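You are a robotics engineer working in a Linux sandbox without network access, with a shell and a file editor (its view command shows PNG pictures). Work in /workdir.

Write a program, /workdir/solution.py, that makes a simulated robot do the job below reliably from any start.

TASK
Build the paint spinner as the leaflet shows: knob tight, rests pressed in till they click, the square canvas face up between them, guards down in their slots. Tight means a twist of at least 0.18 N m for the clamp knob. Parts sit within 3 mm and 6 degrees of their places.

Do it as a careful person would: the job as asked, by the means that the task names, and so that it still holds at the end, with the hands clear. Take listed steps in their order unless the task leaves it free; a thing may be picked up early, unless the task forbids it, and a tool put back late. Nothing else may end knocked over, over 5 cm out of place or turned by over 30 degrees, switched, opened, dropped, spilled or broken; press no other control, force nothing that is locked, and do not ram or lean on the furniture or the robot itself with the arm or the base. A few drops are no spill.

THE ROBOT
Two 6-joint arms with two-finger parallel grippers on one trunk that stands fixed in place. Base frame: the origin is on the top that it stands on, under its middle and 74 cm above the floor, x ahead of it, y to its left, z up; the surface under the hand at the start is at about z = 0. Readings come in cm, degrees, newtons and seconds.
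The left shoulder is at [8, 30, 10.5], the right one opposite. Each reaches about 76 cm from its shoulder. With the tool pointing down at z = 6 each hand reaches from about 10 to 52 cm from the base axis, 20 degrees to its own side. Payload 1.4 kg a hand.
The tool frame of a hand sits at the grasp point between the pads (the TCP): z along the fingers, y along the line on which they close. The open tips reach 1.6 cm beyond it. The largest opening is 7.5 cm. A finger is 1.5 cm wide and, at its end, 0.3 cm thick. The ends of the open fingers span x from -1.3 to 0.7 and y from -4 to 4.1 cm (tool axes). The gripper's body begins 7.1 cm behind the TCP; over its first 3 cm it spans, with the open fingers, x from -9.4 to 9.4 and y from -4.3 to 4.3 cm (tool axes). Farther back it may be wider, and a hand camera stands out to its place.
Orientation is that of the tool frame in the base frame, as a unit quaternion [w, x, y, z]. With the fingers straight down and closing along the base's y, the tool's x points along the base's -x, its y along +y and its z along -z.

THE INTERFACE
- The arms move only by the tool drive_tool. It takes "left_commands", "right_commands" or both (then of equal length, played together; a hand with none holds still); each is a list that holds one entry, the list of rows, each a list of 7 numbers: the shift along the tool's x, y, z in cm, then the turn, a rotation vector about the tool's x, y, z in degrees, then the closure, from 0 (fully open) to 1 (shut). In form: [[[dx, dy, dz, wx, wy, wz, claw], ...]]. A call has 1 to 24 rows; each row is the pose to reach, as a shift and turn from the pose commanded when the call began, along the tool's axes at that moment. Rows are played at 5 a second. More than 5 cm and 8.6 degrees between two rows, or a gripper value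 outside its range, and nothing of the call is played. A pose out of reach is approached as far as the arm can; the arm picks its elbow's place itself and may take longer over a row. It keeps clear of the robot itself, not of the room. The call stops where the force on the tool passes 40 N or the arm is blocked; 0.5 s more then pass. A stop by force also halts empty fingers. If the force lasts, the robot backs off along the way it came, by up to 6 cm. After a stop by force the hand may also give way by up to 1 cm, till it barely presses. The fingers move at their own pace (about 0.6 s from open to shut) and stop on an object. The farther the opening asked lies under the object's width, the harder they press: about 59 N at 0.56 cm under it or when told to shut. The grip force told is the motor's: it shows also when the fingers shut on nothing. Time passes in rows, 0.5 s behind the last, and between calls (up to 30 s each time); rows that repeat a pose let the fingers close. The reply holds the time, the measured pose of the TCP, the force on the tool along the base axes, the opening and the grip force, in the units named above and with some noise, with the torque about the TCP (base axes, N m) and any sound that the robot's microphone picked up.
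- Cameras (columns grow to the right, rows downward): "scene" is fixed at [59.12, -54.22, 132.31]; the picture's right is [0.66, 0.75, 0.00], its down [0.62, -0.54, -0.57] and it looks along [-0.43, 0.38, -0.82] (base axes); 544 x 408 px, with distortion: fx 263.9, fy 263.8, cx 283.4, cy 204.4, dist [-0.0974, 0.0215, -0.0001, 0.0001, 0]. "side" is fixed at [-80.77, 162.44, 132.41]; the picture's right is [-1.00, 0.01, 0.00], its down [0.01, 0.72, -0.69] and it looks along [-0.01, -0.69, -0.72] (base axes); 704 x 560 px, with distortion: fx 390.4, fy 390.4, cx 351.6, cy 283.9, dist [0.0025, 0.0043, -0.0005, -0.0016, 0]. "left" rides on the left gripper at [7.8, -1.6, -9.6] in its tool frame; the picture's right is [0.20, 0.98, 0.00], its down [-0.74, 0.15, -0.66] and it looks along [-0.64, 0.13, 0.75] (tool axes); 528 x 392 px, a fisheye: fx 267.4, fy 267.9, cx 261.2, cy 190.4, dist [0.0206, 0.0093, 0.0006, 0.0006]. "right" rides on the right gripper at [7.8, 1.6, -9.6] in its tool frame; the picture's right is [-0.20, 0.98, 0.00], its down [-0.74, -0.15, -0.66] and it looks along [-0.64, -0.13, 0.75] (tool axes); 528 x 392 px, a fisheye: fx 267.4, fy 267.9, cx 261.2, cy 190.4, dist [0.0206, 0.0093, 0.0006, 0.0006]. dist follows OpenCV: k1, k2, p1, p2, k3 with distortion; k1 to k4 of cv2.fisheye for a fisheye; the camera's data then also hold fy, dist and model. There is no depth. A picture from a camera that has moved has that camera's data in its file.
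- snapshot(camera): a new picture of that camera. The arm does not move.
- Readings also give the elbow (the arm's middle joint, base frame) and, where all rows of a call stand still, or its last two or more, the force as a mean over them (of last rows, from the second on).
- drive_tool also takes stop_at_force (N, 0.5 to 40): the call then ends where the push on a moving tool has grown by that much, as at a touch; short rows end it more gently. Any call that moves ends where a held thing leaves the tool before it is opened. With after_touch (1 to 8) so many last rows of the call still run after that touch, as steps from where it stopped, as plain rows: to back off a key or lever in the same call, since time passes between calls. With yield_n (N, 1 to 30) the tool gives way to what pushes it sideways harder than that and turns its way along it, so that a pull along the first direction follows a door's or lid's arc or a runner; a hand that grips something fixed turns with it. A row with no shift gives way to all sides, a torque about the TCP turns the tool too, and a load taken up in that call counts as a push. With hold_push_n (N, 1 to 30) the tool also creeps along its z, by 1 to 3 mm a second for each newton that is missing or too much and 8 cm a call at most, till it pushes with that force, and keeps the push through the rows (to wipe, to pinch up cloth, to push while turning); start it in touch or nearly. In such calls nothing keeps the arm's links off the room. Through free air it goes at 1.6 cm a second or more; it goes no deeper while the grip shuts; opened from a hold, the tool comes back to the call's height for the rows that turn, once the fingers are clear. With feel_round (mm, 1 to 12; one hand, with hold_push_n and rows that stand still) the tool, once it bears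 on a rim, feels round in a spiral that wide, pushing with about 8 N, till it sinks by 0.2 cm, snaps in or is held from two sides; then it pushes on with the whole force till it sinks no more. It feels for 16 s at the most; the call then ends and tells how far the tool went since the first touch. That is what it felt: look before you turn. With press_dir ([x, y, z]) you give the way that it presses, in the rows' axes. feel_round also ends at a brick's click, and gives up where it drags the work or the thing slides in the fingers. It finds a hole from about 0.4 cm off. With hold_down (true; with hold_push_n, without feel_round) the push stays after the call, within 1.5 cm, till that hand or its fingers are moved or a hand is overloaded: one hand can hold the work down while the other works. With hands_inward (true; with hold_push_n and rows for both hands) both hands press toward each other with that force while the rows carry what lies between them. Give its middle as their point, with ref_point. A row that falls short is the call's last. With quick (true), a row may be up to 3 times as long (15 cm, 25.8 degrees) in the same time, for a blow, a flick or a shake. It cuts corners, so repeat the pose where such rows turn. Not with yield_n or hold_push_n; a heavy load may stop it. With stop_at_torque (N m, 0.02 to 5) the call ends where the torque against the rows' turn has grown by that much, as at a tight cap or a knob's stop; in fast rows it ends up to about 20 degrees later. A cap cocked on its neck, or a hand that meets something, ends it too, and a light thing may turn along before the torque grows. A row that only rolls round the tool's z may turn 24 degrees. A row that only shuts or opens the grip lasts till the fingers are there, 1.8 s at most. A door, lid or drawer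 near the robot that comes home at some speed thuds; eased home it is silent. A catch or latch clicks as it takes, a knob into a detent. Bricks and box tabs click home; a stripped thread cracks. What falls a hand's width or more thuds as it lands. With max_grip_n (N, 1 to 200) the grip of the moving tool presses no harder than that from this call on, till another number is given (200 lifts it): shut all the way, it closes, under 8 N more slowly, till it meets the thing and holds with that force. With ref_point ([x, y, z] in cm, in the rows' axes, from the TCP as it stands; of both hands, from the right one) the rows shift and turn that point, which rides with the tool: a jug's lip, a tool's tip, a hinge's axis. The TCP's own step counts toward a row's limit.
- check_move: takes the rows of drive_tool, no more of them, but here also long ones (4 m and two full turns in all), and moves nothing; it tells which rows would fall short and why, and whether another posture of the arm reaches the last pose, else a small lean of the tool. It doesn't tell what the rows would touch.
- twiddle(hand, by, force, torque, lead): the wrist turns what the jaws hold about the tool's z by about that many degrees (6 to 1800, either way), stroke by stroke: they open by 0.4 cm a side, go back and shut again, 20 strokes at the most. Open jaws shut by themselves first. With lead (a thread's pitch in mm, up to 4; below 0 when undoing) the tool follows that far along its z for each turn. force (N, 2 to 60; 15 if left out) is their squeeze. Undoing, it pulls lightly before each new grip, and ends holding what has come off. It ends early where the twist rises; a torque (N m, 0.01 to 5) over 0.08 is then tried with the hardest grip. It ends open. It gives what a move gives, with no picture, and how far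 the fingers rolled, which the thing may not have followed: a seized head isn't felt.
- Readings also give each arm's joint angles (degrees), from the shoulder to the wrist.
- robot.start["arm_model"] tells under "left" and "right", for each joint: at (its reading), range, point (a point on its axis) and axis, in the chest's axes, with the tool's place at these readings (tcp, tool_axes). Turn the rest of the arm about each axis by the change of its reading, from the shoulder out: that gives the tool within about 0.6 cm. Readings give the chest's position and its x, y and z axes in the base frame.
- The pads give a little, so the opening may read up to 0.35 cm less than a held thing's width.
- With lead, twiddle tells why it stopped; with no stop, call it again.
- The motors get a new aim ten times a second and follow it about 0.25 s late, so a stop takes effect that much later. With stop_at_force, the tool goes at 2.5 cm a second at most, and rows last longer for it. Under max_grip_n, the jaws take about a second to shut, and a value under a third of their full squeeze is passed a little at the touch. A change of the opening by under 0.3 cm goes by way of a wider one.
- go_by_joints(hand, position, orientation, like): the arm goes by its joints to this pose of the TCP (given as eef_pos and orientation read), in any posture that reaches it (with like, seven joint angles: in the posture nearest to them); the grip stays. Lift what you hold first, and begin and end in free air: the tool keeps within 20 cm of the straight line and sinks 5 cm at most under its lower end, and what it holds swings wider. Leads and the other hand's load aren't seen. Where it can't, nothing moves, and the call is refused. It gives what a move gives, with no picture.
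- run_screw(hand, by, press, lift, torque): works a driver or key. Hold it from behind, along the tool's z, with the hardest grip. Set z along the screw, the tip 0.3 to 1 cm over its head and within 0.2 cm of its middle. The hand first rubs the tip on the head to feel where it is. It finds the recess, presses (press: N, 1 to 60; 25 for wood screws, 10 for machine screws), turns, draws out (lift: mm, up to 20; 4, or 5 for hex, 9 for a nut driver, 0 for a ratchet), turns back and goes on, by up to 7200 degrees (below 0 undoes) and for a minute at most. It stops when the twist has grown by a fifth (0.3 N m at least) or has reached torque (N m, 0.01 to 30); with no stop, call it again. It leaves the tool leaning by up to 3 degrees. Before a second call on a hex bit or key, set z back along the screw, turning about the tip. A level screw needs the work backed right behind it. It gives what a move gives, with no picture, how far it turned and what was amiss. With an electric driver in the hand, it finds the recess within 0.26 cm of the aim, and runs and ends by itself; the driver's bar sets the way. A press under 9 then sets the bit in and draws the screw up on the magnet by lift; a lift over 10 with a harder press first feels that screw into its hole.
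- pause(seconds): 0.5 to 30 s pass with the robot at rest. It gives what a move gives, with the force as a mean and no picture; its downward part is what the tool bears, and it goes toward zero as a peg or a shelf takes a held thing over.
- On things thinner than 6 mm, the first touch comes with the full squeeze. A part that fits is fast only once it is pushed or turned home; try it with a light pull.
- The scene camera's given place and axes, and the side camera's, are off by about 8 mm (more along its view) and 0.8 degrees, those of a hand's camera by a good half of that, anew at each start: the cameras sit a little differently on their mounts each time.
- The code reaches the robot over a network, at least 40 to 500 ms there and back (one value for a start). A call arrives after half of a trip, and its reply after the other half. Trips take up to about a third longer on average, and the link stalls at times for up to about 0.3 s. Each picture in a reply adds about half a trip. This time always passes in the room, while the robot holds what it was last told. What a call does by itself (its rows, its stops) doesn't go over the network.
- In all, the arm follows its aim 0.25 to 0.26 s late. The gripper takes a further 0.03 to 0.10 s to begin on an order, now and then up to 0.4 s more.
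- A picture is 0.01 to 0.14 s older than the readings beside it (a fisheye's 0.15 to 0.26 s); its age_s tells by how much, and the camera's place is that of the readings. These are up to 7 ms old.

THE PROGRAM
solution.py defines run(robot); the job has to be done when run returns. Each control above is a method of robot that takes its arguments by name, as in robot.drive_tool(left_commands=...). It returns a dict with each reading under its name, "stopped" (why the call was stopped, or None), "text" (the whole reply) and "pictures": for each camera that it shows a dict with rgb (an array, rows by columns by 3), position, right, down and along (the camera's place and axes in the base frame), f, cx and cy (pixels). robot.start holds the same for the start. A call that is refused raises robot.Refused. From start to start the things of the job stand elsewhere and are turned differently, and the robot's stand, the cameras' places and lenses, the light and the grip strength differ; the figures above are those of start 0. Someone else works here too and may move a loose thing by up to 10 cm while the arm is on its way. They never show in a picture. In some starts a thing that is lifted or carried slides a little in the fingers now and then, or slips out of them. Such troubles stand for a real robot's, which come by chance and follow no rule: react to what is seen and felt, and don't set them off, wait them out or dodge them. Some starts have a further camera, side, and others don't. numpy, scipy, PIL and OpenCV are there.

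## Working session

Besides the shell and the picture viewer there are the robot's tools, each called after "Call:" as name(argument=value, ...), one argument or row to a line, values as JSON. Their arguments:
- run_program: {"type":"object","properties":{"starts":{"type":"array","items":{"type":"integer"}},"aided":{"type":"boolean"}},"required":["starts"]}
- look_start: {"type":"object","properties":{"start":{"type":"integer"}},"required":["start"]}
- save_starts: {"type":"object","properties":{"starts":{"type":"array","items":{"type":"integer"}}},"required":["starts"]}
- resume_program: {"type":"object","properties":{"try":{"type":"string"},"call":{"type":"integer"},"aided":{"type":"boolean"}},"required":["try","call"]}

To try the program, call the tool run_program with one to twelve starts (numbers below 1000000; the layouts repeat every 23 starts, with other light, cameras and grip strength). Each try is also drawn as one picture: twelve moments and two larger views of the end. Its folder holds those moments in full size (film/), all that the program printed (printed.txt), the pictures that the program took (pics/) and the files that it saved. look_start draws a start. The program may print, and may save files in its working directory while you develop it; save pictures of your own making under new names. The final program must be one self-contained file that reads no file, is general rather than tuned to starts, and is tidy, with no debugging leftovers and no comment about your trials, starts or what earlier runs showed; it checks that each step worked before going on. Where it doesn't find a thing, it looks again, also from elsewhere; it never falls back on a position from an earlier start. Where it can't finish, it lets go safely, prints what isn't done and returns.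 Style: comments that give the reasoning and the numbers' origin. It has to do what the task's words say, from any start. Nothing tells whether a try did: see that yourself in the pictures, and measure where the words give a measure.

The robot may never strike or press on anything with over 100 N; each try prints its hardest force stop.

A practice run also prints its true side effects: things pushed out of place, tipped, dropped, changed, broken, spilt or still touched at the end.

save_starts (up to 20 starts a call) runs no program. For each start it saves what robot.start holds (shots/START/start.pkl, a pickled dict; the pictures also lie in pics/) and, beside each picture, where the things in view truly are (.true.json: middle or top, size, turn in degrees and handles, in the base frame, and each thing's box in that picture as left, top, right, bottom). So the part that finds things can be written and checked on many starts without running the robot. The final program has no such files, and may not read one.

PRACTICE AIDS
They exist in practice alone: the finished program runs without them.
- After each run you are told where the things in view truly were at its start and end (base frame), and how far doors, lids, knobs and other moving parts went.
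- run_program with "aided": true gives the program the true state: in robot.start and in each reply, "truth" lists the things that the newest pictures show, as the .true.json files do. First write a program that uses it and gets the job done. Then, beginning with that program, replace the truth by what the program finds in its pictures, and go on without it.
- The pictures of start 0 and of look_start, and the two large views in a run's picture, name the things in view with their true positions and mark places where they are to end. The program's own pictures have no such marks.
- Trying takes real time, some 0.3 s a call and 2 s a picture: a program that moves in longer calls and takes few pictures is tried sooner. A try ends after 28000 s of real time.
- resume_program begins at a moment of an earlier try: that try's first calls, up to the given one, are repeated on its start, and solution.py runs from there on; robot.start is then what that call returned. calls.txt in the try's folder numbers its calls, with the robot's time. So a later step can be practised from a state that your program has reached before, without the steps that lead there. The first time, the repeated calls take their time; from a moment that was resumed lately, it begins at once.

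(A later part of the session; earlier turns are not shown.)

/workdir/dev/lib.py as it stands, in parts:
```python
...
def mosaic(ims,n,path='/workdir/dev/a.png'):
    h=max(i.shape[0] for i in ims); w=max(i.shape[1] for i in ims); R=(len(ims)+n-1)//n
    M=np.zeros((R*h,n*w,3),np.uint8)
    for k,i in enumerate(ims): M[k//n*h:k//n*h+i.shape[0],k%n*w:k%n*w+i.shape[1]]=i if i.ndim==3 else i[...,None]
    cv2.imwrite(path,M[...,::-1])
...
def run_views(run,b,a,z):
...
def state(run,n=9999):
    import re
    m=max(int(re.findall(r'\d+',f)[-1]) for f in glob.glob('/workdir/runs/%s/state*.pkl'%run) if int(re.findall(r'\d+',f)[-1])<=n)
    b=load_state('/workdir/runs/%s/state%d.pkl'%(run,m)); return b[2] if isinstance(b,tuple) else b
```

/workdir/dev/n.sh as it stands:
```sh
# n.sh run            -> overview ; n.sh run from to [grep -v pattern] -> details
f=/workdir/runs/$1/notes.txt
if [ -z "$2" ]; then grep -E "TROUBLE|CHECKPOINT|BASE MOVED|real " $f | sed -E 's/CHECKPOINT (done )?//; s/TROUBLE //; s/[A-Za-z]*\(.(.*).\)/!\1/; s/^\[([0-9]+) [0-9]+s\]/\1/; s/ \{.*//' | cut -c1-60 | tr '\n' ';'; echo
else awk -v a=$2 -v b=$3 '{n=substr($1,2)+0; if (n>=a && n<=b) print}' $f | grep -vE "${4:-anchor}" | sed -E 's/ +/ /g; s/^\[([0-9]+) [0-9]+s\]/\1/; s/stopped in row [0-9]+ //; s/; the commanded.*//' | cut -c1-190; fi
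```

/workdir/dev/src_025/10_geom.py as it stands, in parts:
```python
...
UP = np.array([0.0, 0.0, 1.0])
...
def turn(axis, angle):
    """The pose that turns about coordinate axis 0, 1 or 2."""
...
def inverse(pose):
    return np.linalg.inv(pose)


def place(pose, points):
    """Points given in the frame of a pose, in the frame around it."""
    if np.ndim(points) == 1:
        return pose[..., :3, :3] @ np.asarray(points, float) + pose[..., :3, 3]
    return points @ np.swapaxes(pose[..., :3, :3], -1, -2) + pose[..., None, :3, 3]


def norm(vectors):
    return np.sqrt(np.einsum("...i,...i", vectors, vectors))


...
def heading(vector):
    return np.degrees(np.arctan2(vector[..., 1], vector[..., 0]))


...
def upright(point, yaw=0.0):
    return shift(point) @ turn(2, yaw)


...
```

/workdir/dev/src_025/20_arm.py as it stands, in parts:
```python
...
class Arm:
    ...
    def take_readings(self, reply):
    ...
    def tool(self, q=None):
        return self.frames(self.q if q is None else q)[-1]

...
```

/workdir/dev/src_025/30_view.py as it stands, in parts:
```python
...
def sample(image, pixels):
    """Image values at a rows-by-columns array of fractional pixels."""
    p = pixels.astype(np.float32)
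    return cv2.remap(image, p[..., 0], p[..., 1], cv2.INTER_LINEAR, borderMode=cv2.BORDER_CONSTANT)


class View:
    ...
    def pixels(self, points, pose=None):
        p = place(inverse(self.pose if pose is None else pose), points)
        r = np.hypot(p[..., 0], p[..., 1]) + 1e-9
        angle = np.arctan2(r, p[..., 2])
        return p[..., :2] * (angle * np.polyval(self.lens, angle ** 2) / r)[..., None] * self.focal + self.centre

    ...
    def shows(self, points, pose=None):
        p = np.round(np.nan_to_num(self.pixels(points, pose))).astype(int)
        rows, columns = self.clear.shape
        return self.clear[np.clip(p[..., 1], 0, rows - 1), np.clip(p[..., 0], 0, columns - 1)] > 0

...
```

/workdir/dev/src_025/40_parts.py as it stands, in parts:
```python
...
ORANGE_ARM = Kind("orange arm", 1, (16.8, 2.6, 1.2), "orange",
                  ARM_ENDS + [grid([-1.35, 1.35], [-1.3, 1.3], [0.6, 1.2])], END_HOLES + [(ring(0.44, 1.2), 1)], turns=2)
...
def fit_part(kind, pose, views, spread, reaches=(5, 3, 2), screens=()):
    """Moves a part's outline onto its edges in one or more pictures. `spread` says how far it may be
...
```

```bash
cd /workdir; cat dev/src/40_*.py
```

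```text
# --------------------------------------------------------------- the parts

def ramp(value, low, high):
    return np.clip((value - low) / (high - low), 0, 1)


# How much a colour is like a part's, from r = ln(red / green), b = ln(blue / green) and the
# brightness. The limits lie between the part under glare and the wood of bench and board.
WOOD = np.array([0.14, -0.25])
TINTS = {
    "wood": lambda r, b, light: ramp(np.hypot(r - WOOD[0], 0.8 * (b - WOOD[1] + 0.03)), 0.14, 0.09),
    "red": lambda r, b, light: ramp(np.minimum(r + 2 * b, r - 2.5 * b), 0.02, 0.18),
    "orange": lambda r, b, light: ramp(np.minimum(r + 0.5 * b - 0.15, -b - 0.12), 0, 0.12),
    "yellow": lambda r, b, light: ramp(np.minimum(-b - r - 0.22, 4 * r), 0, 0.22),
    "blue": lambda r, b, light: ramp(np.minimum(b, 0.25 - r), 0.15, 0.28),
    "teal": lambda r, b, light: ramp(-r - 2 * np.abs(b + 0.05), 0.08, 0.25),
    "pale": lambda r, b, light: ramp(np.abs(b - r + 0.04), 0.22, 0.1) * ramp(light, 50, 90),
    "brown": lambda r, b, light: ramp(r, 0.19, 0.27) * ramp(np.abs(r + b + 0.1), 0.35, 0.25),
    "white": lambda r, b, light: ramp(b - r, -0.22, -0.08) * ramp(light, 110, 170),
    "black": lambda r, b, light: ramp(b - r, -0.28, -0.14) * ramp(b - r, 0.2, 0.08) * ramp(light, 160, 120),
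    "dark": lambda r, b, light: ramp(light + 150 * (r - b).clip(0), 200, 80),
    "any": lambda r, b, light: np.ones_like(light)}


def ring(radius, z, x=0.0):
    angles = np.linspace(0, 2 * np.pi, 28, endpoint=False)
    return np.c_[np.cos(angles), np.sin(angles), 0 * angles] * radius / np.cos(np.pi / 28) + [x, 0, z]


def lathe(*profile):
    return np.vstack([ring(radius, z) for radius, z in profile])


class Kind:
    """A kind of part. Its origin is the middle of its body's underside; `size` is that body's and
    `pins` are (radius, from, to) of what stands out along z. It is recognised by the outline of
    convex `pieces` of one tint, with `holes` as (rim, the way that it faces in z). It stands at
    one of the `levels`: mostly on the bench, or 1.2 cm higher on the board or on one of the arms."""

    def __init__(self, name, count, size, tint, pieces, holes=(), pins=(), turns=None, reversible=False,
                 levels=(0, 1.2)):
        self.name, self.count, self.size, self.tint = name, count, np.array(size), tint
        self.pieces, self.holes, self.pins = pieces, holes, pins
        self.turns, self.reversible, self.levels = turns, reversible, levels
        self.is_round = turns is None
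        self.middle = self.size[2] / 2 * UP

    def outline(self, eye):
        """Points along the outline as seen from `eye` (all in the part's frame), the outline's
        direction there, with the part on its right, and whether it is that of a hole."""
        along = unit(self.middle - eye)
        right = unit(np.cross(along, [0.01, 0.02, 1]))
        axes = np.array([right, np.cross(along, right), along])

        def flat(points):
            p = (points - eye) @ axes.T
            return (p[:, :2] / np.maximum(p[:, 2:], 0.5)).astype(np.float32)

        shapes = self.pieces + [rim for rim, way in self.holes if way * unit(eye - rim[0])[2] > 0.3]
        hulls = [shape[cv2.convexHull(flat(shape), returnPoints=False)[:, 0]] for shape in shapes]
        found = []
        for number, hull in enumerate(hulls):
            is_hole = number >= len(self.pieces)
            sides = np.roll(hull, -1, 0) - hull
            counts = np.maximum(np.ceil(norm(sides) / 0.5), 3 if len(hull) < 9 else 1).astype(int)
            side = np.repeat(np.arange(len(hull)), counts)
            share = (np.arange(len(side)) - (np.cumsum(counts) - counts)[side] + 0.5) / counts[side]
            points = hull[side] + share[:, None] * sides[side]
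            keep = np.ones(len(points), bool)
            for other in [] if is_hole else hulls[:number] + hulls[number + 1:len(self.pieces)]:
                corners = flat(other)
                edges, offsets = unit(np.roll(corners, -1, 0) - corners), flat(points)[:, None] - corners
                keep &= (edges[:, 0] * offsets[..., 1] - edges[:, 1] * offsets[..., 0]).min(1) < -0.002
            found.append(np.c_[points, unit(sides[side]) * (-1 if is_hole else 1), np.full(len(side), is_hole)][keep])
        found = np.vstack(found)
        return found[:, :3], found[:, 3:6], found[:, 6] > 0

    def balls(self):
        """The part as balls (x, y, z, radius), for keeping it clear while it is carried."""
        radius = np.clip(self.size.min() / 2, 0.2, 0.8)
        reach = self.size / 2 - radius
        centres = grid(*[np.linspace(-r, r, int(np.ceil(r / 1.3)) + 1) for r in reach])
        if self.is_round:
            centres[:, :2] = unit(centres[:, :2]) * reach[0]
        pins = [(0, 0, z, r) for r, low, high in self.pins for z in (low + r, high - r)]
        return np.array([(*(centre + self.middle), radius) for centre in centres] + pins)

    def resting(self, points, yaws, slants):
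        """Poses of a round part that has its middle over points of the ground and its axis slanted toward the yaws."""
        hull = lathe(*[(radius, z) for radius, *ends in [(self.size[0] / 2, 0, self.size[2]), *self.pins] for z in ends])
        poses = turn(2, yaws) @ turn(1, slants) @ shift(-self.middle)
        return shift(points - place(poses, hull)[..., 2:].min(-2) * UP) @ poses

    def turned_over(self, pose):
        return pose @ shift(2 * self.middle) @ turn(0, 180)


class Sheet(Kind):
    """A thin plate: besides its outline, both borders of each narrow face that looks at the camera count."""

    def outline(self, eye):
        half, found = self.size / 2, []
        for axis, way, side in itertools.product((0, 2), (-1, 1), (-1, 1)):
            if way * (eye - self.middle)[axis] > half[axis] + 1 or side * eye[1] > 0:
                # The corners are rounded, so the last 1.2 cm of each edge are left out.
                along = np.eye(3)[2 - axis]
                steps = np.arange(1.2 - half @ along, half @ along - 1.2, 0.4)
                points = self.middle + half * (way * np.eye(3)[axis] + [0, side, 0]) + np.outer(steps, along)
                found.append(np.c_[points, np.outer(np.sign(np.cross(along, points - eye) @ [0, side, 0]), along)])
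        # Right before the camera, an edge may lie too many pixels off to be found.
        found = np.vstack(found)
        found = found[norm(found[:, :3] - eye) > 5]
        return found[:, :3], found[:, 3:], np.zeros(len(found), bool)


# Heights of the parts' undersides in the finished spinner, the stud's top and pitch, and the parts'
# sizes, all as measured in close pictures from the hands.
HUB_Z, ARM_Z, KNOB_Z, CANVAS_Z = 2.85, 6.45, 7.65, 9.25
STUD_TOP, PITCH = 9.05, 0.125
HOLE_AT = 7.08
END_HOLES = [(ring(0.32, 1.2, x), 1) for x in (-HOLE_AT, HOLE_AT)]
ARM_ENDS = [grid([1.35 * s, 8.4 * s], [-1.3, 1.3], [0, 1.2]) for s in (-1, 1)]
BEARING = Kind("bearing", 2, (2.6, 2.6, 0.8), "red", [ring(1.08, 0.8)], [(ring(0.762, 0.8), 1)], reversible=True)
SPACER = Kind("spacer", 1, (1.75, 1.75, 1.4), "yellow", [lathe((0.87, 0), (0.87, 1.4))],
              [(ring(0.545, 1.4), 1)], reversible=True)
HUB = Kind("hub", 1, (4, 4, 3.6), "pale", [ring(2, 3.6), lathe((0.4, 3.6), (0.4, 6.1))], pins=[(0.4, 3.6, 6.2)])
# Its sides mirror the bench, so it is told by its top. From close by, its whole outline counts.
HUB_BODY = Kind("hub", 1, HUB.size, "any", [lathe((2, 0), (2, 3.6)), HUB.pieces[1]])
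BLACK_ARM = Kind("black arm", 1, (16.8, 2.6, 1.2), "black", ARM_ENDS + [grid([-1.35, 1.35], [-1.3, 1.3], [0, 0.6])],
                 END_HOLES + [(ring(0.44, 0.6), 1)], turns=2)
ORANGE_ARM = Kind("orange arm", 1, (16.8, 2.6, 1.2), "orange",
                  ARM_ENDS + [grid([-1.35, 1.35], [-1.3, 1.3], [0.6, 1.2])], END_HOLES + [(ring(0.44, 1.2), 1)], turns=2)
KNOB = Kind("knob", 1, (3.15, 3.15, 1.9), "blue", [lathe((1.57, 0), (1.57, 1.68), (1.33, 1.9))], [(ring(0.45, 0), -1)])
REST = Kind("rest", 4, (2.8, 2.8, 1.6), "yellow", [lathe((1.4, 0), (1.4, 1.6)), lathe((0.5, 1.6), (0.5, 2.1), (0.27, 2.8))],
            pins=[(0.3, -0.9, 0), (0.5, 1.6, 2.8)])
CANVAS = Kind("canvas", 1, (12.7, 12.7, 1.8), "teal", [grid([-6.35, 6.35], [-6.35, 6.35], [0, 1.8])], turns=4,
              levels=[3.3])
GUARD = Kind("guard", 4, (21.6, 0.4, 13), "white", [grid([-10.3, 10.3], [-0.2, 0.2], [13])], turns=2, levels=[1])
# In the stand a guard is told by its bright top edge. Once it is free, its whole outline counts.
GUARD_FACE = Sheet("guard", 4, GUARD.size, "any", [grid([-10.8, 10.8], [-0.2, 0.2], [0, 13])], turns=2)
BOARD = Kind("board", 1, (17.5, 17.5, 1.2), "brown", [grid([-8.73, 8.73], [-8.73, 8.73], [0, 1.2])], turns=4, levels=[0])
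POSTS = Kind("posts", 1, (2 * BASE_HALF, 2 * BASE_HALF, 2 * POST_TOP), "dark",
             [grid(*[[POST_INNER, BASE_HALF]] * 2, [TRAY_Z, POST_TOP]) * [*corner, 1] for corner in grid([-1, 1], [-1, 1])], turns=4)
KINDS = [GUARD, CANVAS, BOARD, ORANGE_ARM, BLACK_ARM, HUB, REST, KNOB, BEARING, SPACER]


def close_up(kind):
    return {GUARD: GUARD_FACE, HUB: HUB_BODY}.get(kind, kind)


def trace(kind, pose, view, reach, screens=()):
    """Looks for the part's edges within `reach` pixels of where `pose` puts them. Returns the
    outline's points, their normals in the picture, how far out the edges lie, how well each one
    fits, and the share of the outline that shows."""
    eye = place(inverse(pose), view.eye)
    face = kind.turned_over(np.eye(4)) if kind.reversible and eye[2] < kind.middle[2] else np.eye(4)
    points, directions, is_hole = kind.outline(place(face, eye))
    points, directions = place(face, points), directions @ face[:3, :3].T
    keep = view.shows(place(pose, points))
    for solid in screens:
        keep &= ~solid.hides(view.eye, place(pose, points))
    if keep.sum() < 8:
        return None
    points, directions, is_hole = points[keep], directions[keep], is_hole[keep, None]
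    at = view.pixels(place(pose, points))
    tangents = unit(view.pixels(place(pose, points + 0.01 * directions)) - at)
    normals = np.c_[tangents[:, 1], -tangents[:, 0]]
    # Profiles across the outline in quarter pixels; a side's colour is taken 1.5 px off the edge.
    steps = np.arange(-int(4 * reach) - 6, int(4 * reach) + 7) / 4
    colours = sample(view.smooth, at[:, None] + steps[:, None] * normals[:, None]).astype(np.float32) / 64
    like, light = view.likeness(kind.tint, colours), colours.mean(2) + 20
    if kind is BEARING:
        # Its red seal lies between steel rings that may be dark or glaring, so only redness counts.
        colours = colours @ np.array([[1], [-1.7], [0.7]], np.float32) * 2
    slope = (4 * norm(ndimage.gaussian_filter1d(colours, 2.5, axis=1, order=1, mode="nearest"))
             / light.mean(1, keepdims=True))[:, 6:-6]
    drop = np.clip(like[:, :-12] - like[:, 12:], 0, 1)
    darker = ramp(light[:, :-12] / light[:, 12:], 1.03, 1.3)
    expected = np.maximum(drop, np.where(is_hole, darker * (kind is not BEARING), 0.4 * like[:, :-12]))
    steps, rows = steps[6:-6], np.arange(len(points))
    best = (np.sqrt(slope) * (0.2 + expected) * (1 - 0.5 * (steps / reach) ** 2)).argmax(1)
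    # The tint tells which edge it is, and the steepest slope nearby where exactly that lies.
    best = np.where(np.abs(steps - steps[best, None]) <= 1, slope, 0).argmax(1)
    merit = ramp(slope[rows, best], 0.01, 0.06) * (0.15 + 0.85 * ramp(expected[rows, best], 0, 0.6))
    return points, normals, steps[best], merit, keep.mean()


def fit_part(kind, pose, views, spread, reaches=(5, 3, 2), screens=()):
    """Moves a part's outline onto its edges in one or more pictures. `spread` says how far it may be
    from `pose`: cm along and degrees about its own axes. Returns the pose, and from 0 to 1 how well
    it fits. Of several cameras each may be off by its `doubt`, and blur may swell an outline."""
    start, slips = pose, np.zeros((len(views), 4))
    prior = np.r_[spread, np.ravel([[view.doubt if len(views) > 1 else 1e-3] * 3 + [0.3] for view in views])]
    about = shift(kind.middle)
    for reach in (*reaches, 0):
        moved = np.r_[untwist(inverse(start @ about) @ pose @ about), slips.ravel()]
        information, gradient = np.diag(prior ** -2), moved / prior ** 2
        score, weight = 0.0, 1e-6
        for i, view in enumerate(views):
            seen = shift(slips[i, :3]) @ pose
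            traced = trace(kind, seen, view, reach or 2.5, screens)
            if traced is None:
                continue
            points, normals, offsets, merit, shown = traced
            score += shown * np.mean(merit / (1 + (offsets / 1.2) ** 4))
            weight += shown
            moves = view.pixels(place(seen, points + 0.01 * np.eye(4, 3)[:, None]))
            pulls = ((moves[:3] - moves[3]) * normals).sum(2).T / 0.01
            jac = np.zeros((len(points), len(prior)))
            jac[:, :6] = np.c_[pulls, np.radians(np.cross(points - kind.middle, pulls))]
            jac[:, 6 + 4 * i:10 + 4 * i] = np.c_[pulls @ pose[:3, :3].T, np.ones(len(points))]
            misses, noise = offsets - slips[i, 3], 0.3 * max(reach, 1)
            trust = merit / (noise ** 2 + 0.36 * misses ** 2)
            information += jac.T @ (jac * trust[:, None])
            gradient -= jac.T @ (misses * trust)
        if reach:
            step = -np.linalg.solve(information, gradient)
            pose = pose @ about @ twist(step[:6]) @ inverse(about)
            slips += step[6:].reshape(-1, 4)
    return pose, score / weight - 0.015 * np.sum((moved / prior)[6:] ** 2) / (4 * len(views) + 1)


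def around(pose, reach):
    """A pose, and eight more `reach` cm around it."""
    return shift(grid([0, -reach, reach], [0, -reach, reach], [0])) @ pose


def along(pose, step):
    """A pose, and others that lie up to 3.6 cm along its x axis."""
    return pose @ shift(np.outer(sorted(np.arange(-3.6, 3.7, step), key=abs), [1, 0, 0]))


def best_of(kind, starts, views, spread, screens, enough=1.0):
    """The fit from the first of some poses or, unless that scores `enough`, a clearly better one from another."""
    fits = []
    for start in starts:
        fits.append(fit_part(kind, start, views, spread, (8, 5, 3, 2), screens))
        if fits[0][1] > enough:
            break
    return max(fits, key=lambda fit: fit[1] - 0.05 * min(norm((fit[0] - starts[0])[:3, 3]), 0.8))


PLAN_SCALE = 3


def plan_of(views, tint, xs, ys, z, screens=()):
    """How much the ground at height z has a tint, as the mean of the pictures that show it."""
    points = grid(xs, ys, [z])
    total, weights = np.zeros(len(points)), np.full(len(points), 5.0)
    for view in views:
        near = np.flatnonzero(norm(points - view.eye) < min(60, 2.2 * (view.eye[2] - z)))
        near = near[view.shows(points[near])]
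        for solid in screens:
            near = near[~solid.hides(view.eye, points[near])]
        columns, rows = np.round(view.pixels(points[near])).astype(int).T
        weight = np.minimum(view.focal[0] / norm(points[near] - view.eye), 12) ** 2
        total[near] += weight * view.likeness(tint, view.smooth[rows, columns] / np.float32(64))
        weights[near] += weight
    return (total / weights).reshape(len(xs), -1).astype(np.float32), weights.reshape(len(xs), -1) > 6


def likely_places(kind, views, low, high, count, screens=(), taken=()):
    """Upright poses outside the solids `taken` at which the pictures show a patch of the part's tint
    and size, best first."""
    xs, ys = (np.arange(a, b, 1 / PLAN_SCALE) for a, b in zip(low, high))
    half = np.abs(kind.pieces[0][:, :2]).max(0)
    span = np.arange(-int((norm(half) + 1.3) * PLAN_SCALE), int((norm(half) + 1.3) * PLAN_SCALE) + 1) / PLAN_SCALE
    options, responses = [], []
    for level in kind.levels:
        plan = plan_of(views, kind.tint, xs, ys, level + kind.pieces[0][:, 2].mean(), screens)[0]
        for yaw in [0] if kind.is_round else np.arange(0, 360 / kind.turns, 2 if kind is GUARD else 4):
            body = Solid(turn(2, yaw), [*half, 9], kind.is_round)
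            gap = body.distance(grid(span, span, [0])).reshape(len(span), -1)
            inside, around = gap < 0.05, (gap > 0.5) & (gap < 1.3)
            stencil = inside / inside.sum() - around / around.sum()
            responses.append(cv2.filter2D(plan, -1, stencil, borderType=cv2.BORDER_REPLICATE))
            options.append((level, yaw))
    best, which = np.max(responses, 0), np.argmax(responses, 0)
    for solid in taken:
        best[solid.distance(grid(xs, ys, [solid.pose[2, 3]])).reshape(best.shape) < 0.4] = 0
    poses = []
    while len(poses) < count and best.max() > 0.03:
        i, j = np.unravel_index(best.argmax(), best.shape)
        level, yaw = options[which[i, j]]
        poses.append(upright([xs[i], ys[j], level], yaw))
        best[Solid(poses[-1], [*half, 9]).distance(grid(xs, ys, [0])).reshape(best.shape) < 1.2] = 0
    return poses
```

```bash
cd /workdir/dev; python3 - <<'E'
import pickle,glob,numpy as np
D=[]
for run in '024_start70 025_start104 025_start107 025_start102 025_start99 025_start92 022_start29 024_start88'.split():
    L=pickle.load(open('/workdir/runs/%s/log.pkl'%run,'rb')); d=[];seen=set()
    for n,k,r in L:
        R=[tuple(t['centre']) for t in r.get('truth') or [] if t['name']=='canvas rest' and 8.5<t['centre'][2]<8.75 and t['tilt']==0]
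        for a in R:
            for b in R:
                if a<b and (a,b) not in seen and np.hypot(*np.subtract(a,b)[:2])>13: d.append(np.hypot(*np.subtract(a,b)[:2])/2); seen.add((a,b))
    print(run,len(d),np.mean(d).round(3),np.std(d).round(3))
E
```

```text
024_start70 0 nan nan
025_start104 0 nan nan
025_start107 2 6.933 0.001
025_start102 0 nan nan
025_start99 0 nan nan
025_start92 0 nan nan
022_start29 0 nan nan
024_start88 1 6.965 0.0
numpy/_core/fromnumeric.py:3860: RuntimeWarning: Mean of empty slice.
  return _methods._mean(a, axis=axis, dtype=dtype,
numpy/_core/_methods.py:144: RuntimeWarning: invalid value encountered in scalar divide
  ret = ret.dtype.type(ret / rcount)
numpy/_core/_methods.py:222: RuntimeWarning: Degrees of freedom <= 0 for slice
  ret = _var(a, axis=axis, dtype=dtype, out=out, ddof=ddof,
numpy/_core/_methods.py:180: RuntimeWarning: invalid value encountered in divide
  arrmean = um.true_divide(arrmean, div, out=arrmean,
numpy/_core/_methods.py:214: RuntimeWarning: invalid value encountered in scalar divide
  ret = ret.dtype.type(ret / rcount)
```

```bash
cd /workdir/dev; python3 - <<'E'
import pickle,glob,numpy as np
D=[]
for run in '024_start70 025_start104 025_start107 025_start102 025_start99 025_start92 022_start29 024_start88'.split():
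    L=pickle.load(open('/workdir/runs/%s/log.pkl'%run,'rb')); d=[];seen=set()
    for n,k,r in L:
        R=[tuple(t['centre']) for t in r.get('truth') or [] if t['name']=='canvas rest' and 8.45<t['centre'][2]<8.85 and t['tilt']<=1]
        A=[tuple(t['centre']) for t in r.get('truth') or [] if 'orange' in t['name'] and t['tilt']<=1]
        for a in R:
            for b in A:
                if (a,b) not in seen: d.append(np.hypot(*np.subtract(a,b)[:2])); seen.add((a,b))
    print(run,len(d),np.median(d).round(3),np.mean(d).round(3),np.std(d).round(3))
E
grep -h "confirm rest" ../runs/02[45]_*/notes.txt -B2 | grep -E "cross|confirm" | python3 -c "
import sys,re,numpy as np
d=[]
for l in sys.stdin:
    m=re.search(r'\((\S+) (\S+) (\S+) t',l); p=np.array([float(x) for x in m.groups()])
    if 'cross' in l: c=p
    else: d.append(np.hypot(*(p-c)[:2]))
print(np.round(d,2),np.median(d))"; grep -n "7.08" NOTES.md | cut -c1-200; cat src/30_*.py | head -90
```

```text
024_start70 28 6.964 6.971 0.036
025_start104 50 6.958 6.968 0.043
025_start107 50 6.977 6.964 0.048
025_start102 64 6.987 6.978 0.058
025_start99 47 6.964 6.963 0.045
025_start92 52 6.943 6.955 0.036
022_start29 55 6.934 6.94 0.049
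024_start88 85 6.958 6.948 0.04
[7.02 6.95 7.   7.03 7.   6.97 7.   7.   6.91 6.92 7.   7.02 6.99 7.03
 6.89 6.97 7.04 6.93 6.97 7.01 6.99 6.98 6.97 7.02 7.02 6.95 6.94 7.1
 6.95 6.91 6.97 6.99] 6.98596448338615
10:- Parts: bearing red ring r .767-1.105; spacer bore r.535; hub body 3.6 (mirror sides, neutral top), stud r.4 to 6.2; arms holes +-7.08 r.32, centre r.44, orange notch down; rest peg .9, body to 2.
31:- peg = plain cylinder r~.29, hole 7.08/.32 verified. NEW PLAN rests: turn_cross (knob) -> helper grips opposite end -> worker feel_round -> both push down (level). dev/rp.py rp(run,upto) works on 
# ---------------------------------------------------------------- pictures

def pose_of_picture(picture):
    pose = shift(picture["position"])
    axes = np.array([picture["right"], picture["down"], picture["along"]]).T
    pose[:3, :3] = Rotation.from_matrix(axes).as_matrix()
    return pose


def sample(image, pixels):
    """Image values at a rows-by-columns array of fractional pixels."""
    p = pixels.astype(np.float32)
    return cv2.remap(image, p[..., 0], p[..., 1], cv2.INTER_LINEAR, borderMode=cv2.BORDER_CONSTANT)


class View:
    """A fisheye picture from a hand, and the true pose of the camera that took it."""

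    def __init__(self, picture, arm, q):
        self.rgb, self.arm, self.q, self.width = picture["rgb"], arm, q, arm.width
        self.focal = np.array([picture["f"], picture["fy"]])
        self.centre = np.array([picture["cx"], picture["cy"]])
        self.lens = np.r_[np.array(picture["dist"])[::-1], 1]
        self.smooth = cv2.GaussianBlur(self.rgb.astype(np.uint16) * 64, (0, 0), 0.6)
        self.update_pose()

    def update_pose(self):
        self.pose = self.arm.tool(self.q) @ self.arm.mount()
        self.clear = self.clear_of_hand(self.width)
        # How far (cm) the camera may be from that pose: what the calibration leaves.
        self.doubt = 0.15

    @property
    def eye(self):
        return self.pose[:3, 3]

    def pixels(self, points, pose=None):
        p = place(inverse(self.pose if pose is None else pose), points)
        r = np.hypot(p[..., 0], p[..., 1]) + 1e-9
        angle = np.arctan2(r, p[..., 2])
        return p[..., :2] * (angle * np.polyval(self.lens, angle ** 2) / r)[..., None] * self.focal + self.centre

    def rays(self, pixels):
        m = (np.asarray(pixels, float) - self.centre) / self.focal
        angle = bent = norm(m) + 1e-9
        for _ in range(5):
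            angle = bent / np.polyval(self.lens, angle ** 2)
        local = np.concatenate([m * (np.sin(angle) / bent)[..., None], np.cos(angle)[..., None]], -1)
        return local @ self.pose[:3, :3].T

    def at_height(self, pixels, z):
        rays = self.rays(pixels)
        return self.eye + rays * ((z - self.eye[2]) / np.minimum(rays[..., 2], -0.02))[..., None]

    def clear_of_hand(self, opening):
        """1 where the picture shows neither its black corners nor the hand itself."""
        clear = np.zeros(self.rgb.shape[:2], np.uint8)
        cv2.circle(clear, tuple(int(c) for c in self.centre), int(1.1 * self.focal[0]), 1, -1)
        mount, y = self.arm.mount(), opening / 2
        # Cross-sections of a finger: z, x of its back edge, thickness.
        cuts = [(1.6, -0.75, 0.33), (-1.25, -3.1, 0.8), (-5.2, -6.5, 2.6), (-7.3, -7, 2.6)]
        shapes = [np.array([(x, s * (y + t), z) for z, back, thick in pair
                            for x, t in ((0.58, 0), (0.58, thick), (back, 0), (back, 0.3))])
                  for s in (-1, 1) for pair in zip(cuts, cuts[1:])]
        shapes.append(grid([0.6, -3], np.linspace(-5, 5, 9), [-6.3, -12]))
        for corners in shapes:
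            hull = cv2.convexHull(np.round(self.pixels(corners, mount)).astype(np.int32))
            cv2.fillConvexPoly(clear, hull, 0)
        return cv2.erode(clear, np.ones((5, 5), np.uint8), borderValue=0)

    def shows(self, points, pose=None):
        p = np.round(np.nan_to_num(self.pixels(points, pose))).astype(int)
        rows, columns = self.clear.shape
        return self.clear[np.clip(p[..., 1], 0, rows - 1), np.clip(p[..., 0], 0, columns - 1)] > 0

    def likeness(self, tint, colours):
        logs = np.log(colours + 8)
        r, b = (logs[..., k] - logs[..., 1] - cast for k, cast in zip((0, 2), self.arm.colour_cast))
        return TINTS[tint](r, b, colours[..., 1])

    def plan(self, image, frame, half, scale):
        """`image` laid out on the x-y plane of `frame`, `scale` px to the cm, rows along x."""
        axis = np.arange(-half, half, 1 / scale)
        coarse = np.linspace(axis[0], axis[-1], 41)
        pixels = self.pixels(place(frame, grid(coarse, coarse, [0]))).reshape(41, 41, 2).astype(np.float32)
        index = grid(*[np.linspace(0, 40, len(axis))] * 2).T.reshape(2, len(axis), -1)
        pixels = np.stack([ndimage.map_coordinates(pixels[..., k], index, order=1) for k in (0, 1)], -1)
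        return sample(image, pixels), sample(self.clear, pixels) > 0
```

```bash
cd /workdir/dev; cat > t31.py <<'E'
from lib import *
ims=[]
for run,n,calls in (('025_start94',585,(591,602,615)),('025_start107',430,(440,445,450,455,460))):
    b=state(run,n); V=run_views(run,b,n,max(calls))
    for i,v in V.items():
        T=v.truth; tb=[t for t in T if t['name']=='spinner base']
        to=[t for t in T if 'orange' in t['name']]
        if not tb or not to: continue
        W=b.base@inverse(upright([*tb[0]['centre'][:2],0],tb[0]['yaw']+90))
        P=W@upright([*to[0]['centre'][:2],6.45],to[0]['yaw'])
        P,s=fit_part(ORANGE_ARM,P,[v],[.4,.4,.4,1,1,3],(8,5,3,2,1.5))
        for e in (1,-1):
            h=place(P,[e*7.0,0,1.2])
            if norm(h-v.eye)<19 and v.shows(h) and s>.5:
                a=np.linspace(-1.7,1.7,240); X=place(P,np.stack([e*(7+a[None,:])+0*a[:,None],a[:,None]+0*a[None,:],np.full((240,240),1.2)],-1).reshape(-1,3))
                im=sample(v.rgb,v.pixels(X).reshape(240,240,2))
                for x,c in ((6.96,(0,255,0)),(7.08,(0,0,255))):
                    cv2.circle(im,(int((x-7+1.7)/3.4*239),120),2,c,-1)
                for x in (8.4,): cv2.line(im,(int((x-7+1.7)/3.4*239),0),(int((x-7+1.7)/3.4*239),30),(0,255,0))
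                ims.append(im); print(run,i,round(s,2),norm(h-v.eye).round(1))
mosaic(ims[:8],4)
E
python3 t31.py
```

```text
025_start94 590 0.59 15.7
025_start94 601 0.53 15.9
025_start94 615 0.64 16.8
025_start107 431 0.54 11.9
```

View /workdir/dev/a.png

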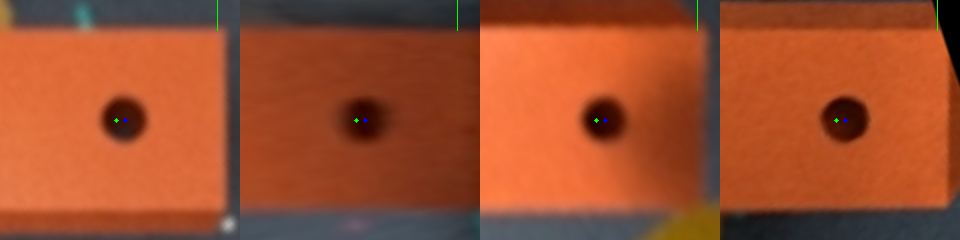

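```bash
cd /workdir; sh dev/n.sh 025_start96 330 470 | cut -c1-170
```

```text
330 slide 4.0 (0.52 0.01 10.84 t1.8 y18.0) F-5,-2,-3 M-0.01 w2.50 | ora 0.4,0.2 z10.7 y-162 t3
332 held orange arm 0.9 [-0.08 0.11 0.09 0.83 0.58 0.02] (0.34 0.21 11.00 t2.1 y18.0) | ora 0.4,0.2 z10.7 y-162 t3
332 cross 0.69 (0.17 -0.01 6.39 t0.1 y-73.0) | bla 0.1,0.0 z6.5 y-73 t0
339 held orange arm 0.86 [ 0.05 -0.09 -0.05 -0.95 -0.24 -0.03] (0.20 -0.10 8.38 t1.6 y16.7) | ora 0.2,0.0 z8.3 y-163 t1
343 slide 1.45 (0.09 -0.12 8.28 t0.4 y17.3) F4,2,8 M-0.04 w2.50 | ora 0.1,0.2 z8.4 y-162 t2
345 held orange arm 0.88 [ 0.03 -0.01 -0.02 0.14 -0.01 0.05] (0.14 0.10 8.38 t0.3 y17.6) | ora 0.1,0.2 z8.4 y-162 t2
346 stopped: (right hand): it sank and bears again, or is held from two sides
346 text: the right tool went since the first touch: [0.25, 0.31, -1.29]
346 felt -1.34 F0,0,7 M0.03 w2.50 | ora 0.3,0.5 z6.8 y-162 t5
347 slide -0.35 (0.33 0.03 6.58 t2.5 y17.8) F4,3,0 M-0.04 w2.50 | ora 0.2,0.2 z6.3 y-162 t5
352 cross 0.87 (0.02 0.00 6.43 t0.2 y18.0) | ora -0.0,0.1 z6.5 y-162 t0
352 lower 0.66 (0.10 0.02 6.42 t0.1 y-72.0) | bla -0.0,0.1 z6.5 y-72 t0
352 confirm orange arm 112 0.87 (0.02 0.00 6.43 t0.2 y18.0) | ora -0.0,0.1 z6.5 y-162 t0
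352 CHECKPOINT done orange arm
352 == knob 122 right 0.08 [ 0.21 0. -0.98] [-0.39 0. 2.18] 5.35 (0.00 -0.00 8.45 t0.0 y30.0)
355 sight knob 0.84 [0.01 0.04 0.03]
359 sight knob 0.77 [-0.08 -0.02 0.09]
360 gripped 3.09 [-0.18 0. -0.02 -0. 0.21 -0. ]
366 held knob 0.48 [-0. -0.01 -0.05 -0.58 0.22 -0.01] (-0.04 0.25 11.70 t0.6 y30.0) | kno -0.0,0.3 z11.6 y145 t1
372 held knob 0.71 [-0.03 -0. 0.01 -0.28 0.46 0. ] (-0.05 0.03 9.59 t0.1 y30.5) | kno -0.0,0.1 z9.6 y145 t1
378 slide 0.05 (0.03 0.02 8.40 t0.6 y29.7) F0,0,2 M-0.02 w3.09 | kno 0.1,0.0 z8.4 y144 t1
380 held knob 0.62 [ 0.01 0.01 0. -0.27 -0.96 -0. ] (0.06 0.02 8.42 t0.5 y29.6) | kno 0.1,0.0 z8.4 y144 t1
381 slide -0.35 (0.04 -0.00 8.37 t0.8 y29.7) F2,2,8 M0.00 w3.09 | kno 0.1,0.0 z8.4 y144 t1
382 stroke 22 34 [-0.04 0.1 -0.99] [[ 33.59 31.32 68.24 81.29 -6.13 -78.24]
382 block 65 1.58 3.77 [-75.19 29.66 116.18 -14.63 -61.24 60.31]
385 turned 105 10.5 F-2,-2,10 M0.00 w3.09 | kno -0.0,0.1 z8.3 y42 t1 | bla -0.0,0.2 z6.5 y-72 t1 | hub 0.1,0.1 z2.8 y-34 t1
388 turned 270 10.24 F2,2,10 M0.02 w3.09 | kno 0.1,0.0 z8.3 y-123 t1 | bla 0.1,0.1 z6.4 y-77 t1 | hub 0.1,0.1 z2.8 y-38 t1
391 turned 435 10.21 F3,0,11 M0.02 w3.11 | kno 0.1,0.0 z8.2 y74 t1 | bla 0.1,0.1 z6.4 y-79 t1 | hub 0.1,0.0 z2.8 y-40 t1
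394 turned 600 10.15 F-1,0,8 M0.03 w3.11 | kno 0.1,-0.1 z8.2 y-91 t1 | bla 0.1,0.0 z6.4 y-79 t1 | hub 0.1,0.0 z2.8 y-41 t1
397 turned 765 10.08 F2,0,10 M0.03 w3.11 | kno 0.1,-0.1 z8.1 y105 t1 | bla 0.1,0.0 z6.4 y-80 t0 | hub 0.1,0.0 z2.9 y-41 t0
400 turned 930 10.07 F2,1,11 M0.05 w3.09 | kno 0.1,0.0 z8.1 y-60 t1 | bla 0.1,0.0 z6.4 y-84 t1 | hub 0.1,0.0 z2.8 y-45 t1
403 turned 1095 10.01 F1,2,10 M0.03 w3.11 | kno 0.1,0.0 z8.0 y136 t1 | bla 0.0,0.0 z6.4 y-88 t1 | hub 0.1,0.0 z2.8 y-49 t1
406 turned 1260 9.94 F2,1,10 M0.05 w3.11 | kno 0.0,0.0 z8.0 y-28 t1 | bla 0.0,0.0 z6.4 y-88 t1 | hub 0.1,0.0 z2.8 y-50 t1
409 turned 1425 9.9 F2,2,11 M0.03 w3.11 | kno 0.1,-0.1 z7.9 y168 t1 | bla 0.1,0.0 z6.4 y-90 t1 | hub 0.1,-0.1 z2.8 y-51 t1
412 turned 1590 9.81 F3,2,10 M0.04 w3.11 | kno 0.1,0.0 z7.9 y3 t1 | bla 0.1,0.0 z6.4 y-91 t1 | hub 0.1,0.0 z2.8 y-52 t1
415 turned 1755 9.73 F2,0,12 M0.05 w3.09 | kno 0.1,-0.1 z7.8 y-161 t1 | bla 0.1,0.0 z6.4 y-92 t1 | hub 0.1,0.0 z2.8 y-53 t1
418 turned 1920 9.69 F2,1,10 M0.03 w3.11 | kno 0.1,-0.1 z7.7 y33 t1 | bla 0.1,0.0 z6.4 y-96 t1 | hub 0.1,0.0 z2.8 y-57 t1
421 turned 2085 9.65 F3,1,10 M0.07 w3.09 | kno 0.1,0.0 z7.7 y-131 t1 | bla 0.1,0.0 z6.4 y-98 t1 | hub 0.1,0.0 z2.8 y-59 t1
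424 turned 2250 9.58 F2,0,12 M0.05 w3.11 | kno 0.1,-0.1 z7.7 y65 t1 | bla 0.2,0.0 z6.4 y-158 t1 | hub 0.1,0.0 z2.9 y-119 t1
427 turned 2415 9.57 F2,1,12 M0.08 w3.09 | kno 0.1,0.0 z7.7 y-99 t1 | bla 0.1,0.0 z6.4 y39 t1 | hub 0.1,0.0 z2.9 y78 t1
430 turned 2580 9.67 F2,1,14 M0.07 w3.11 | kno 0.1,0.0 z7.7 y97 t1 | bla 0.1,0.0 z6.4 y-120 t1 | hub 0.1,0.0 z2.9 y-81 t1
433 turned 2745 9.55 F2,0,12 M0.17 w3.07 | kno -0.1,-0.1 z7.7 y-67 t1 | bla 0.0,-0.1 z6.4 y81 t1 | hub 0.0,0.0 z2.9 y120 t1
436 turned 2910 9.6 F-2,-2,9 M0.07 w3.13 | kno 0.1,0.0 z7.7 y129 t1 | bla 0.1,0.0 z6.4 y-84 t1 | hub 0.1,0.0 z2.9 y-45 t1
439 turned 3075 9.62 F2,0,12 M0.08 w3.09 | kno 0.0,-0.1 z7.7 y-36 t1 | bla 0.0,-0.1 z6.5 y111 t1 | hub 0.0,-0.1 z2.9 y150 t1
442 turned 3240 9.66 F2,0,12 M0.10 w3.11 | kno 0.0,0.0 z7.7 y160 t0 | bla -0.1,0.1 z6.5 y-52 t0 | hub 0.0,0.0 z2.9 y-13 t0
445 turned 3405 9.64 F2,1,13 M0.07 w3.09 | kno 0.1,0.0 z7.7 y-5 t0 | bla 0.1,0.0 z6.5 y143 t0 | hub 0.1,0.0 z2.9 y-178 t0
448 turned 3570 9.56 F2,1,10 M0.09 w3.13 | kno 0.0,-0.1 z7.7 y-169 t0 | bla 0.0,-0.1 z6.4 y-21 t0 | hub 0.0,-0.1 z2.9 y18 t0
451 turned 3735 9.65 F-1,-1,10 M0.04 w3.09 | kno 0.0,0.0 z7.7 y27 t1 | bla 0.1,0.0 z6.4 y175 t1 | hub 0.0,0.0 z2.9 y-146 t1
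454 turned 3900 9.51 F2,1,11 M0.10 w3.11 | kno 0.1,0.0 z7.7 y-137 t0 | bla 0.1,-0.1 z6.5 y11 t0 | hub 0.1,0.0 z2.9 y50 t0
457 turned 4065 9.56 F-2,-1,8 M0.06 w3.09 | kno 0.0,0.0 z7.7 y58 t1 | bla 0.0,0.0 z6.4 y-153 t1 | hub 0.0,0.0 z2.9 y-114 t1
460 turned 4230 9.53 F0,-1,8 M0.02 w3.11 | kno 0.0,-0.1 z7.7 y-105 t1 | bla 0.0,-0.2 z6.3 y43 t1 | hub 0.1,-0.1 z2.8 y82 t1
463 turned 4395 9.56 F2,0,13 M0.09 w3.09 | kno 0.0,-0.1 z7.7 y91 t1 | bla 0.0,0.0 z6.4 y-121 t1 | hub 0.0,-0.1 z2.9 y-82 t1
466 turned 4560 9.52 F1,0,12 M0.08 w3.09 | kno 0.0,0.0 z7.7 y-73 t0 | bla 0.0,0.0 z6.5 y75 t0 | hub 0.0,0.0 z2.9 y114 t0
466 TROUBLE Trouble('the knob does not come tight')
469 knob 0.87*
469 == knob 129 right 0.08 [ 0.21 0. -0.98] [-0.39 0. 2.18] 5.35 (0.00 -0.00 8.45 t0.0 y30.0)
```

```bash
cd /workdir/dev; cat > t32.py <<'E'
from lib import *
for run in ['025_start96','025_start94','025_start95','025_start99','025_start102','025_start104','025_start107','025_start92','025_start103']:
    L=pickle.load(open('/workdir/runs/%s/log.pkl'%run,'rb'))
    n0=[int(l[1:].split()[0]) for l in open('/workdir/runs/%s/notes.txt'%run) if ' block ' in l][0]
    n1=[int(l[1:].split()[0]) for l in open('/workdir/runs/%s/notes.txt'%run) if ' twist ' in l or ' turned ' in l][-1]
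    b=state(run,n0)
    for i in ([n0+2,421,424,427,430,433,n1] if '96' in run else [n0+2,n1]):
        r=L[i][2]
        out=[]
        for a in b.arms:
            a.take_readings(r); T=inverse(b.base)@a.tool(); p=place(T,1.5*UP)
            if norm(p[:2])>3:
                T=turn(2,-heading(p))@T
                print(run,i,a.hand,'r %.1f az %.0f z %.2f'%(norm(p[:2]),heading(p),p[2]),'z',T[:3,2],'x',T[:3,0],a.force,a.q.round())
E
python3 t32.py
```

```text
025_start96 384 left r 7.3 az 148 z 5.56 z [-0.84 -0.45 -0.32] x [ 0.41 -0.89  0.19] [-0.84  1.    1.21] [-75.  30. 116. -14. -61.  59.]
025_start96 421 left r 7.2 az 149 z 5.55 z [-0.84 -0.44 -0.32] x [ 0.4  -0.9   0.19] [-0.3 -0.1  1.1] [-75.  30. 116. -14. -60.  60.]
025_start96 424 left r 7.2 az 149 z 5.55 z [-0.84 -0.44 -0.32] x [ 0.4  -0.9   0.19] [ 0.2 -0.1  0.9] [-75.  30. 116. -14. -60.  60.]
025_start96 427 left r 7.2 az 149 z 5.55 z [-0.84 -0.44 -0.32] x [ 0.4  -0.9   0.19] [ 0.5 -0.5  0. ] [-75.  30. 116. -14. -60.  60.]
025_start96 430 left r 7.2 az 149 z 5.55 z [-0.84 -0.44 -0.32] x [ 0.4  -0.9   0.19] [0.2 0.1 1. ] [-75.  30. 116. -14. -60.  60.]
025_start96 433 left r 7.2 az 149 z 5.52 z [-0.84 -0.44 -0.32] x [ 0.4  -0.9   0.19] [-0.6  0.4 -1.1] [-75.  30. 116. -14. -61.  60.]
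025_start96 466 left r 7.2 az 149 z 5.51 z [-0.84 -0.43 -0.32] x [ 0.39 -0.9   0.19] [ 0.4 -0.8  0.3] [-75.  30. 117. -14. -60.  60.]
025_start94 486 left r 6.9 az 101 z 6.44 z [-0.48 -0.61 -0.63] x [-0.62  0.74 -0.24] [-1.92  4.23  0.33] [ -66.   33.   89.   15.  -31. -102.]
025_start94 540 left r 7.2 az 92 z 6.69 z [-0.35 -0.72 -0.61] x [-0.76  0.59 -0.27] [ 3.9  2.3 -0.4] [ -66.   33.   89.   14.  -33. -102.]
025_start95 366 left r 11.3 az 168 z 8.85 z [-0.89  0.12 -0.44] x [-0.31 -0.86  0.4 ] [0.4 0.3 1.7] [-82.  10. 134.  -6. -52.  76.]
025_start95 417 left r 6.9 az 170 z 6.38 z [-0.89  0.12 -0.44] x [-0.32 -0.85  0.41] [-2.9  3.   0.8] [-75.  18. 131. -16. -48.  83.]
025_start99 358 left r 10.3 az 120 z 9.28 z [-0.66 -0.36 -0.66] x [-0.49  0.87  0.01] [ 0.   0.7 -1.6] [ -61.   10.  117.    5.  -23. -114.]
025_start99 410 left r 7.7 az 98 z 6.00 z [-0.46 -0.61 -0.65] x [-0.8   0.61 -0.01] [3.6 1.6 0.2] [ -58.   19.  113.   -1.  -23. -112.]
025_start102 315 left r 10.5 az 87 z 16.83 z [-0.56 -0.49 -0.67] x [ 0.28  0.65 -0.71] [-0.8 -1.5  0.4] [-16.  -3. 106.  37.  28.   6.]
025_start102 378 left r 7.2 az 105 z 6.15 z [-0.65 -0.02 -0.76] x [ 0.36  0.87 -0.33] [ 2.8  3.3 -0.5] [-17.  12. 111.  31.  35. -14.]
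025_start104 441 left r 7.5 az 93 z 6.01 z [-0.71  0.1  -0.69] x [0.12 0.99 0.02] [-0.1   0.16  1.44] [-15.  32.  86.  54.  45. -10.]
025_start104 498 left r 7.5 az 82 z 5.59 z [-0.71 -0.08 -0.7 ] x [-0.07  1.   -0.04] [ 2.3 -0.1  0.6] [-15.  33.  87.  50.  44. -11.]
025_start107 329 left r 7.1 az 141 z 6.28 z [-0.92 -0.2  -0.34] x [ 0.24 -0.97 -0.08] [-1.3   2.32  1.23] [-68.  19. 136. -36. -38.  68.]
025_start107 382 left r 7.3 az 134 z 6.39 z [-0.87 -0.35 -0.33] x [ 0.39 -0.92 -0.06] [1.1 3.9 0.3] [-68.  19. 136. -36. -40.  69.]
025_start92 485 left r 6.9 az 96 z 6.09 z [-0.68 -0.68 -0.27] x [-0.56  0.72 -0.42] [-2.09  2.17  1.41] [-58.  23. 131. -48. -25. -69.]
025_start92 534 left r 7.3 az 89 z 6.24 z [-0.56 -0.79 -0.26] x [-0.67  0.61 -0.43] [3.2 0.8 0.2] [-57.  24. 131. -49. -27. -68.]
025_start103 464 left r 7.8 az 139 z 6.60 z [-0.82 -0.28 -0.5 ] x [ 0.13  0.76 -0.64] [-1.44  4.44  0.13] [-72.  36.  86.   9. -43. -76.]
025_start103 516 left r 7.9 az 132 z 6.45 z [-0.75 -0.43 -0.49] x [ 0.01  0.74 -0.67] [0.7 3.1 0.8] [-72.  36.  86.  10. -46. -75.]
```

```bash
cd /workdir; sh dev/n.sh 025_start96 466 520 | cut -c1-170 | head -20; echo; sh dev/n.sh 025_start101; sh dev/n.sh 025_start101 330 470 "anchor|turned" | cut -c1-170
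```

```text
466 turned 4560 9.52 F1,0,12 M0.08 w3.09 | kno 0.0,0.0 z7.7 y-73 t0 | bla 0.0,0.0 z6.5 y75 t0 | hub 0.0,0.0 z2.9 y114 t0
466 TROUBLE Trouble('the knob does not come tight')
469 knob 0.87*
469 == knob 129 right 0.08 [ 0.21 0. -0.98] [-0.39 0. 2.18] 5.35 (0.00 -0.00 8.45 t0.0 y30.0)
471 sight knob 0.05 [-0.04 0.05 -0.04]
471 TROUBLE Lost('the knob is no longer where it was')
484 knob
484 knob
484 knob
507 Traceback (most recent call last):
507 real 1379 cpu 108 {'drive_tool': 906, 'snapshot': 141}

88 survey;116 lower bearing;154 spacer;190 upper bearing;216 hub;263 black arm;295 orange arm;328 !the knob is no longer where it was;355 !the knob is no longer where it was;456 real 1258 cpu 161;
341 knob 0.85*
350 inspect knob 133 0.73 [34.46 -3.14 3.06] 89.39
350 == knob 133 right 10.68 [ 0.97 -0.26 0. ] [-1.02 0.43 0.95] 3.0 (-17.02 9.91 1.58 t90.0 y148.5)
352 sight knob 0.32 [-0.03 0.05 -0.02]
355 sight knob 0.06 [0.2 0.27 0.01]
355 TROUBLE Lost('the knob is no longer where it was')
369 knob 0.73* 0.33
377 inspect knob 134 0.71 [34.49 -3.17 3.01] 90.28
377 == knob 134 right 0.02 [1. 0.02 0.04] [-3.55 -0.04 0.88] 0.1 None
380 sight knob 0.86 [-0.1 0.03 -0. ]
384 sight knob 0.78 [ 0.06 -0.01 -0.02]
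385 drag F1,0,3 M0.00 w0.00 [34.32 -3.19 5.85] [[33.9, -3.4, 2.9]]
386 drag F2,2,0 M-0.01 w0.00 [30.15 -7.44 4.77] [[31.7, -4.9, 2.3]]
394 inspect knob 134 0.24 [30.29 -6.69 3.01] 121.88
394 knob 0.46* 0.28 0.28
403 inspect knob 136 0.07 [34.37 -3.15 2.25] 0.0
403 knob 0.45* 0.28 0.19 0.09
409 inspect knob 139 0.71 [32.11 -4.59 2.26] 0.0
409 == knob 139 right 0.36 [ 0.31 0. -0.95] [-0.44 0. 2.19] 5.35 (0.00 0.00 8.45 t0.0 y45.0)
412 sight knob 0.83 [-0.07 0.03 0.19]
414 sight knob 0.77 [ 0.03 0.06 -0.05]
415 gripped 3.08 [-0.04 -0. -0.08 0. 0.19 0. ]
420 held knob 0.93 [0.02 0.03 0.04 0.34 0.12 0. ] (0.06 -0.21 11.68 t0.3 y44.7) | kno 0.1,-0.2 z11.6 y168 t0
425 held knob 0.74 [-0.04 -0.01 0.02 0.12 0.88 0. ] (-0.08 0.06 9.33 t1.4 y45.0) | kno 0.1,0.1 z9.2 y168 t0
428 slide 0.05 (-0.11 0.03 8.65 t0.2 y45.4) F4,4,1 M0.00 w3.08 | kno 0.1,0.0 z8.5 y169 t1
430 held knob 0.72 [ 0.14 0. -0.08 0.54 -2.15 0. ] (0.03 -0.05 8.64 t2.5 y45.6) | kno 0.0,0.0 z8.5 y169 t1
431 slide -0.35 (-0.03 -0.07 8.45 t2.4 y45.6) F3,3,5 M0.01 w3.08 | kno 0.0,0.0 z8.4 y169 t1
432 stroke 14 30 [-0.17 0.37 -0.91] [[ 38.84 41.76 50.24 83.24 -22.45 -74.6 ]
432 block 95 1.08 2.42 [-15.11 30.93 86.4 47.05 46.5 13.34]
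456 Traceback (most recent call last):
456 real 1258 cpu 161 {'drive_tool': 729, 'snapshot': 154}
```

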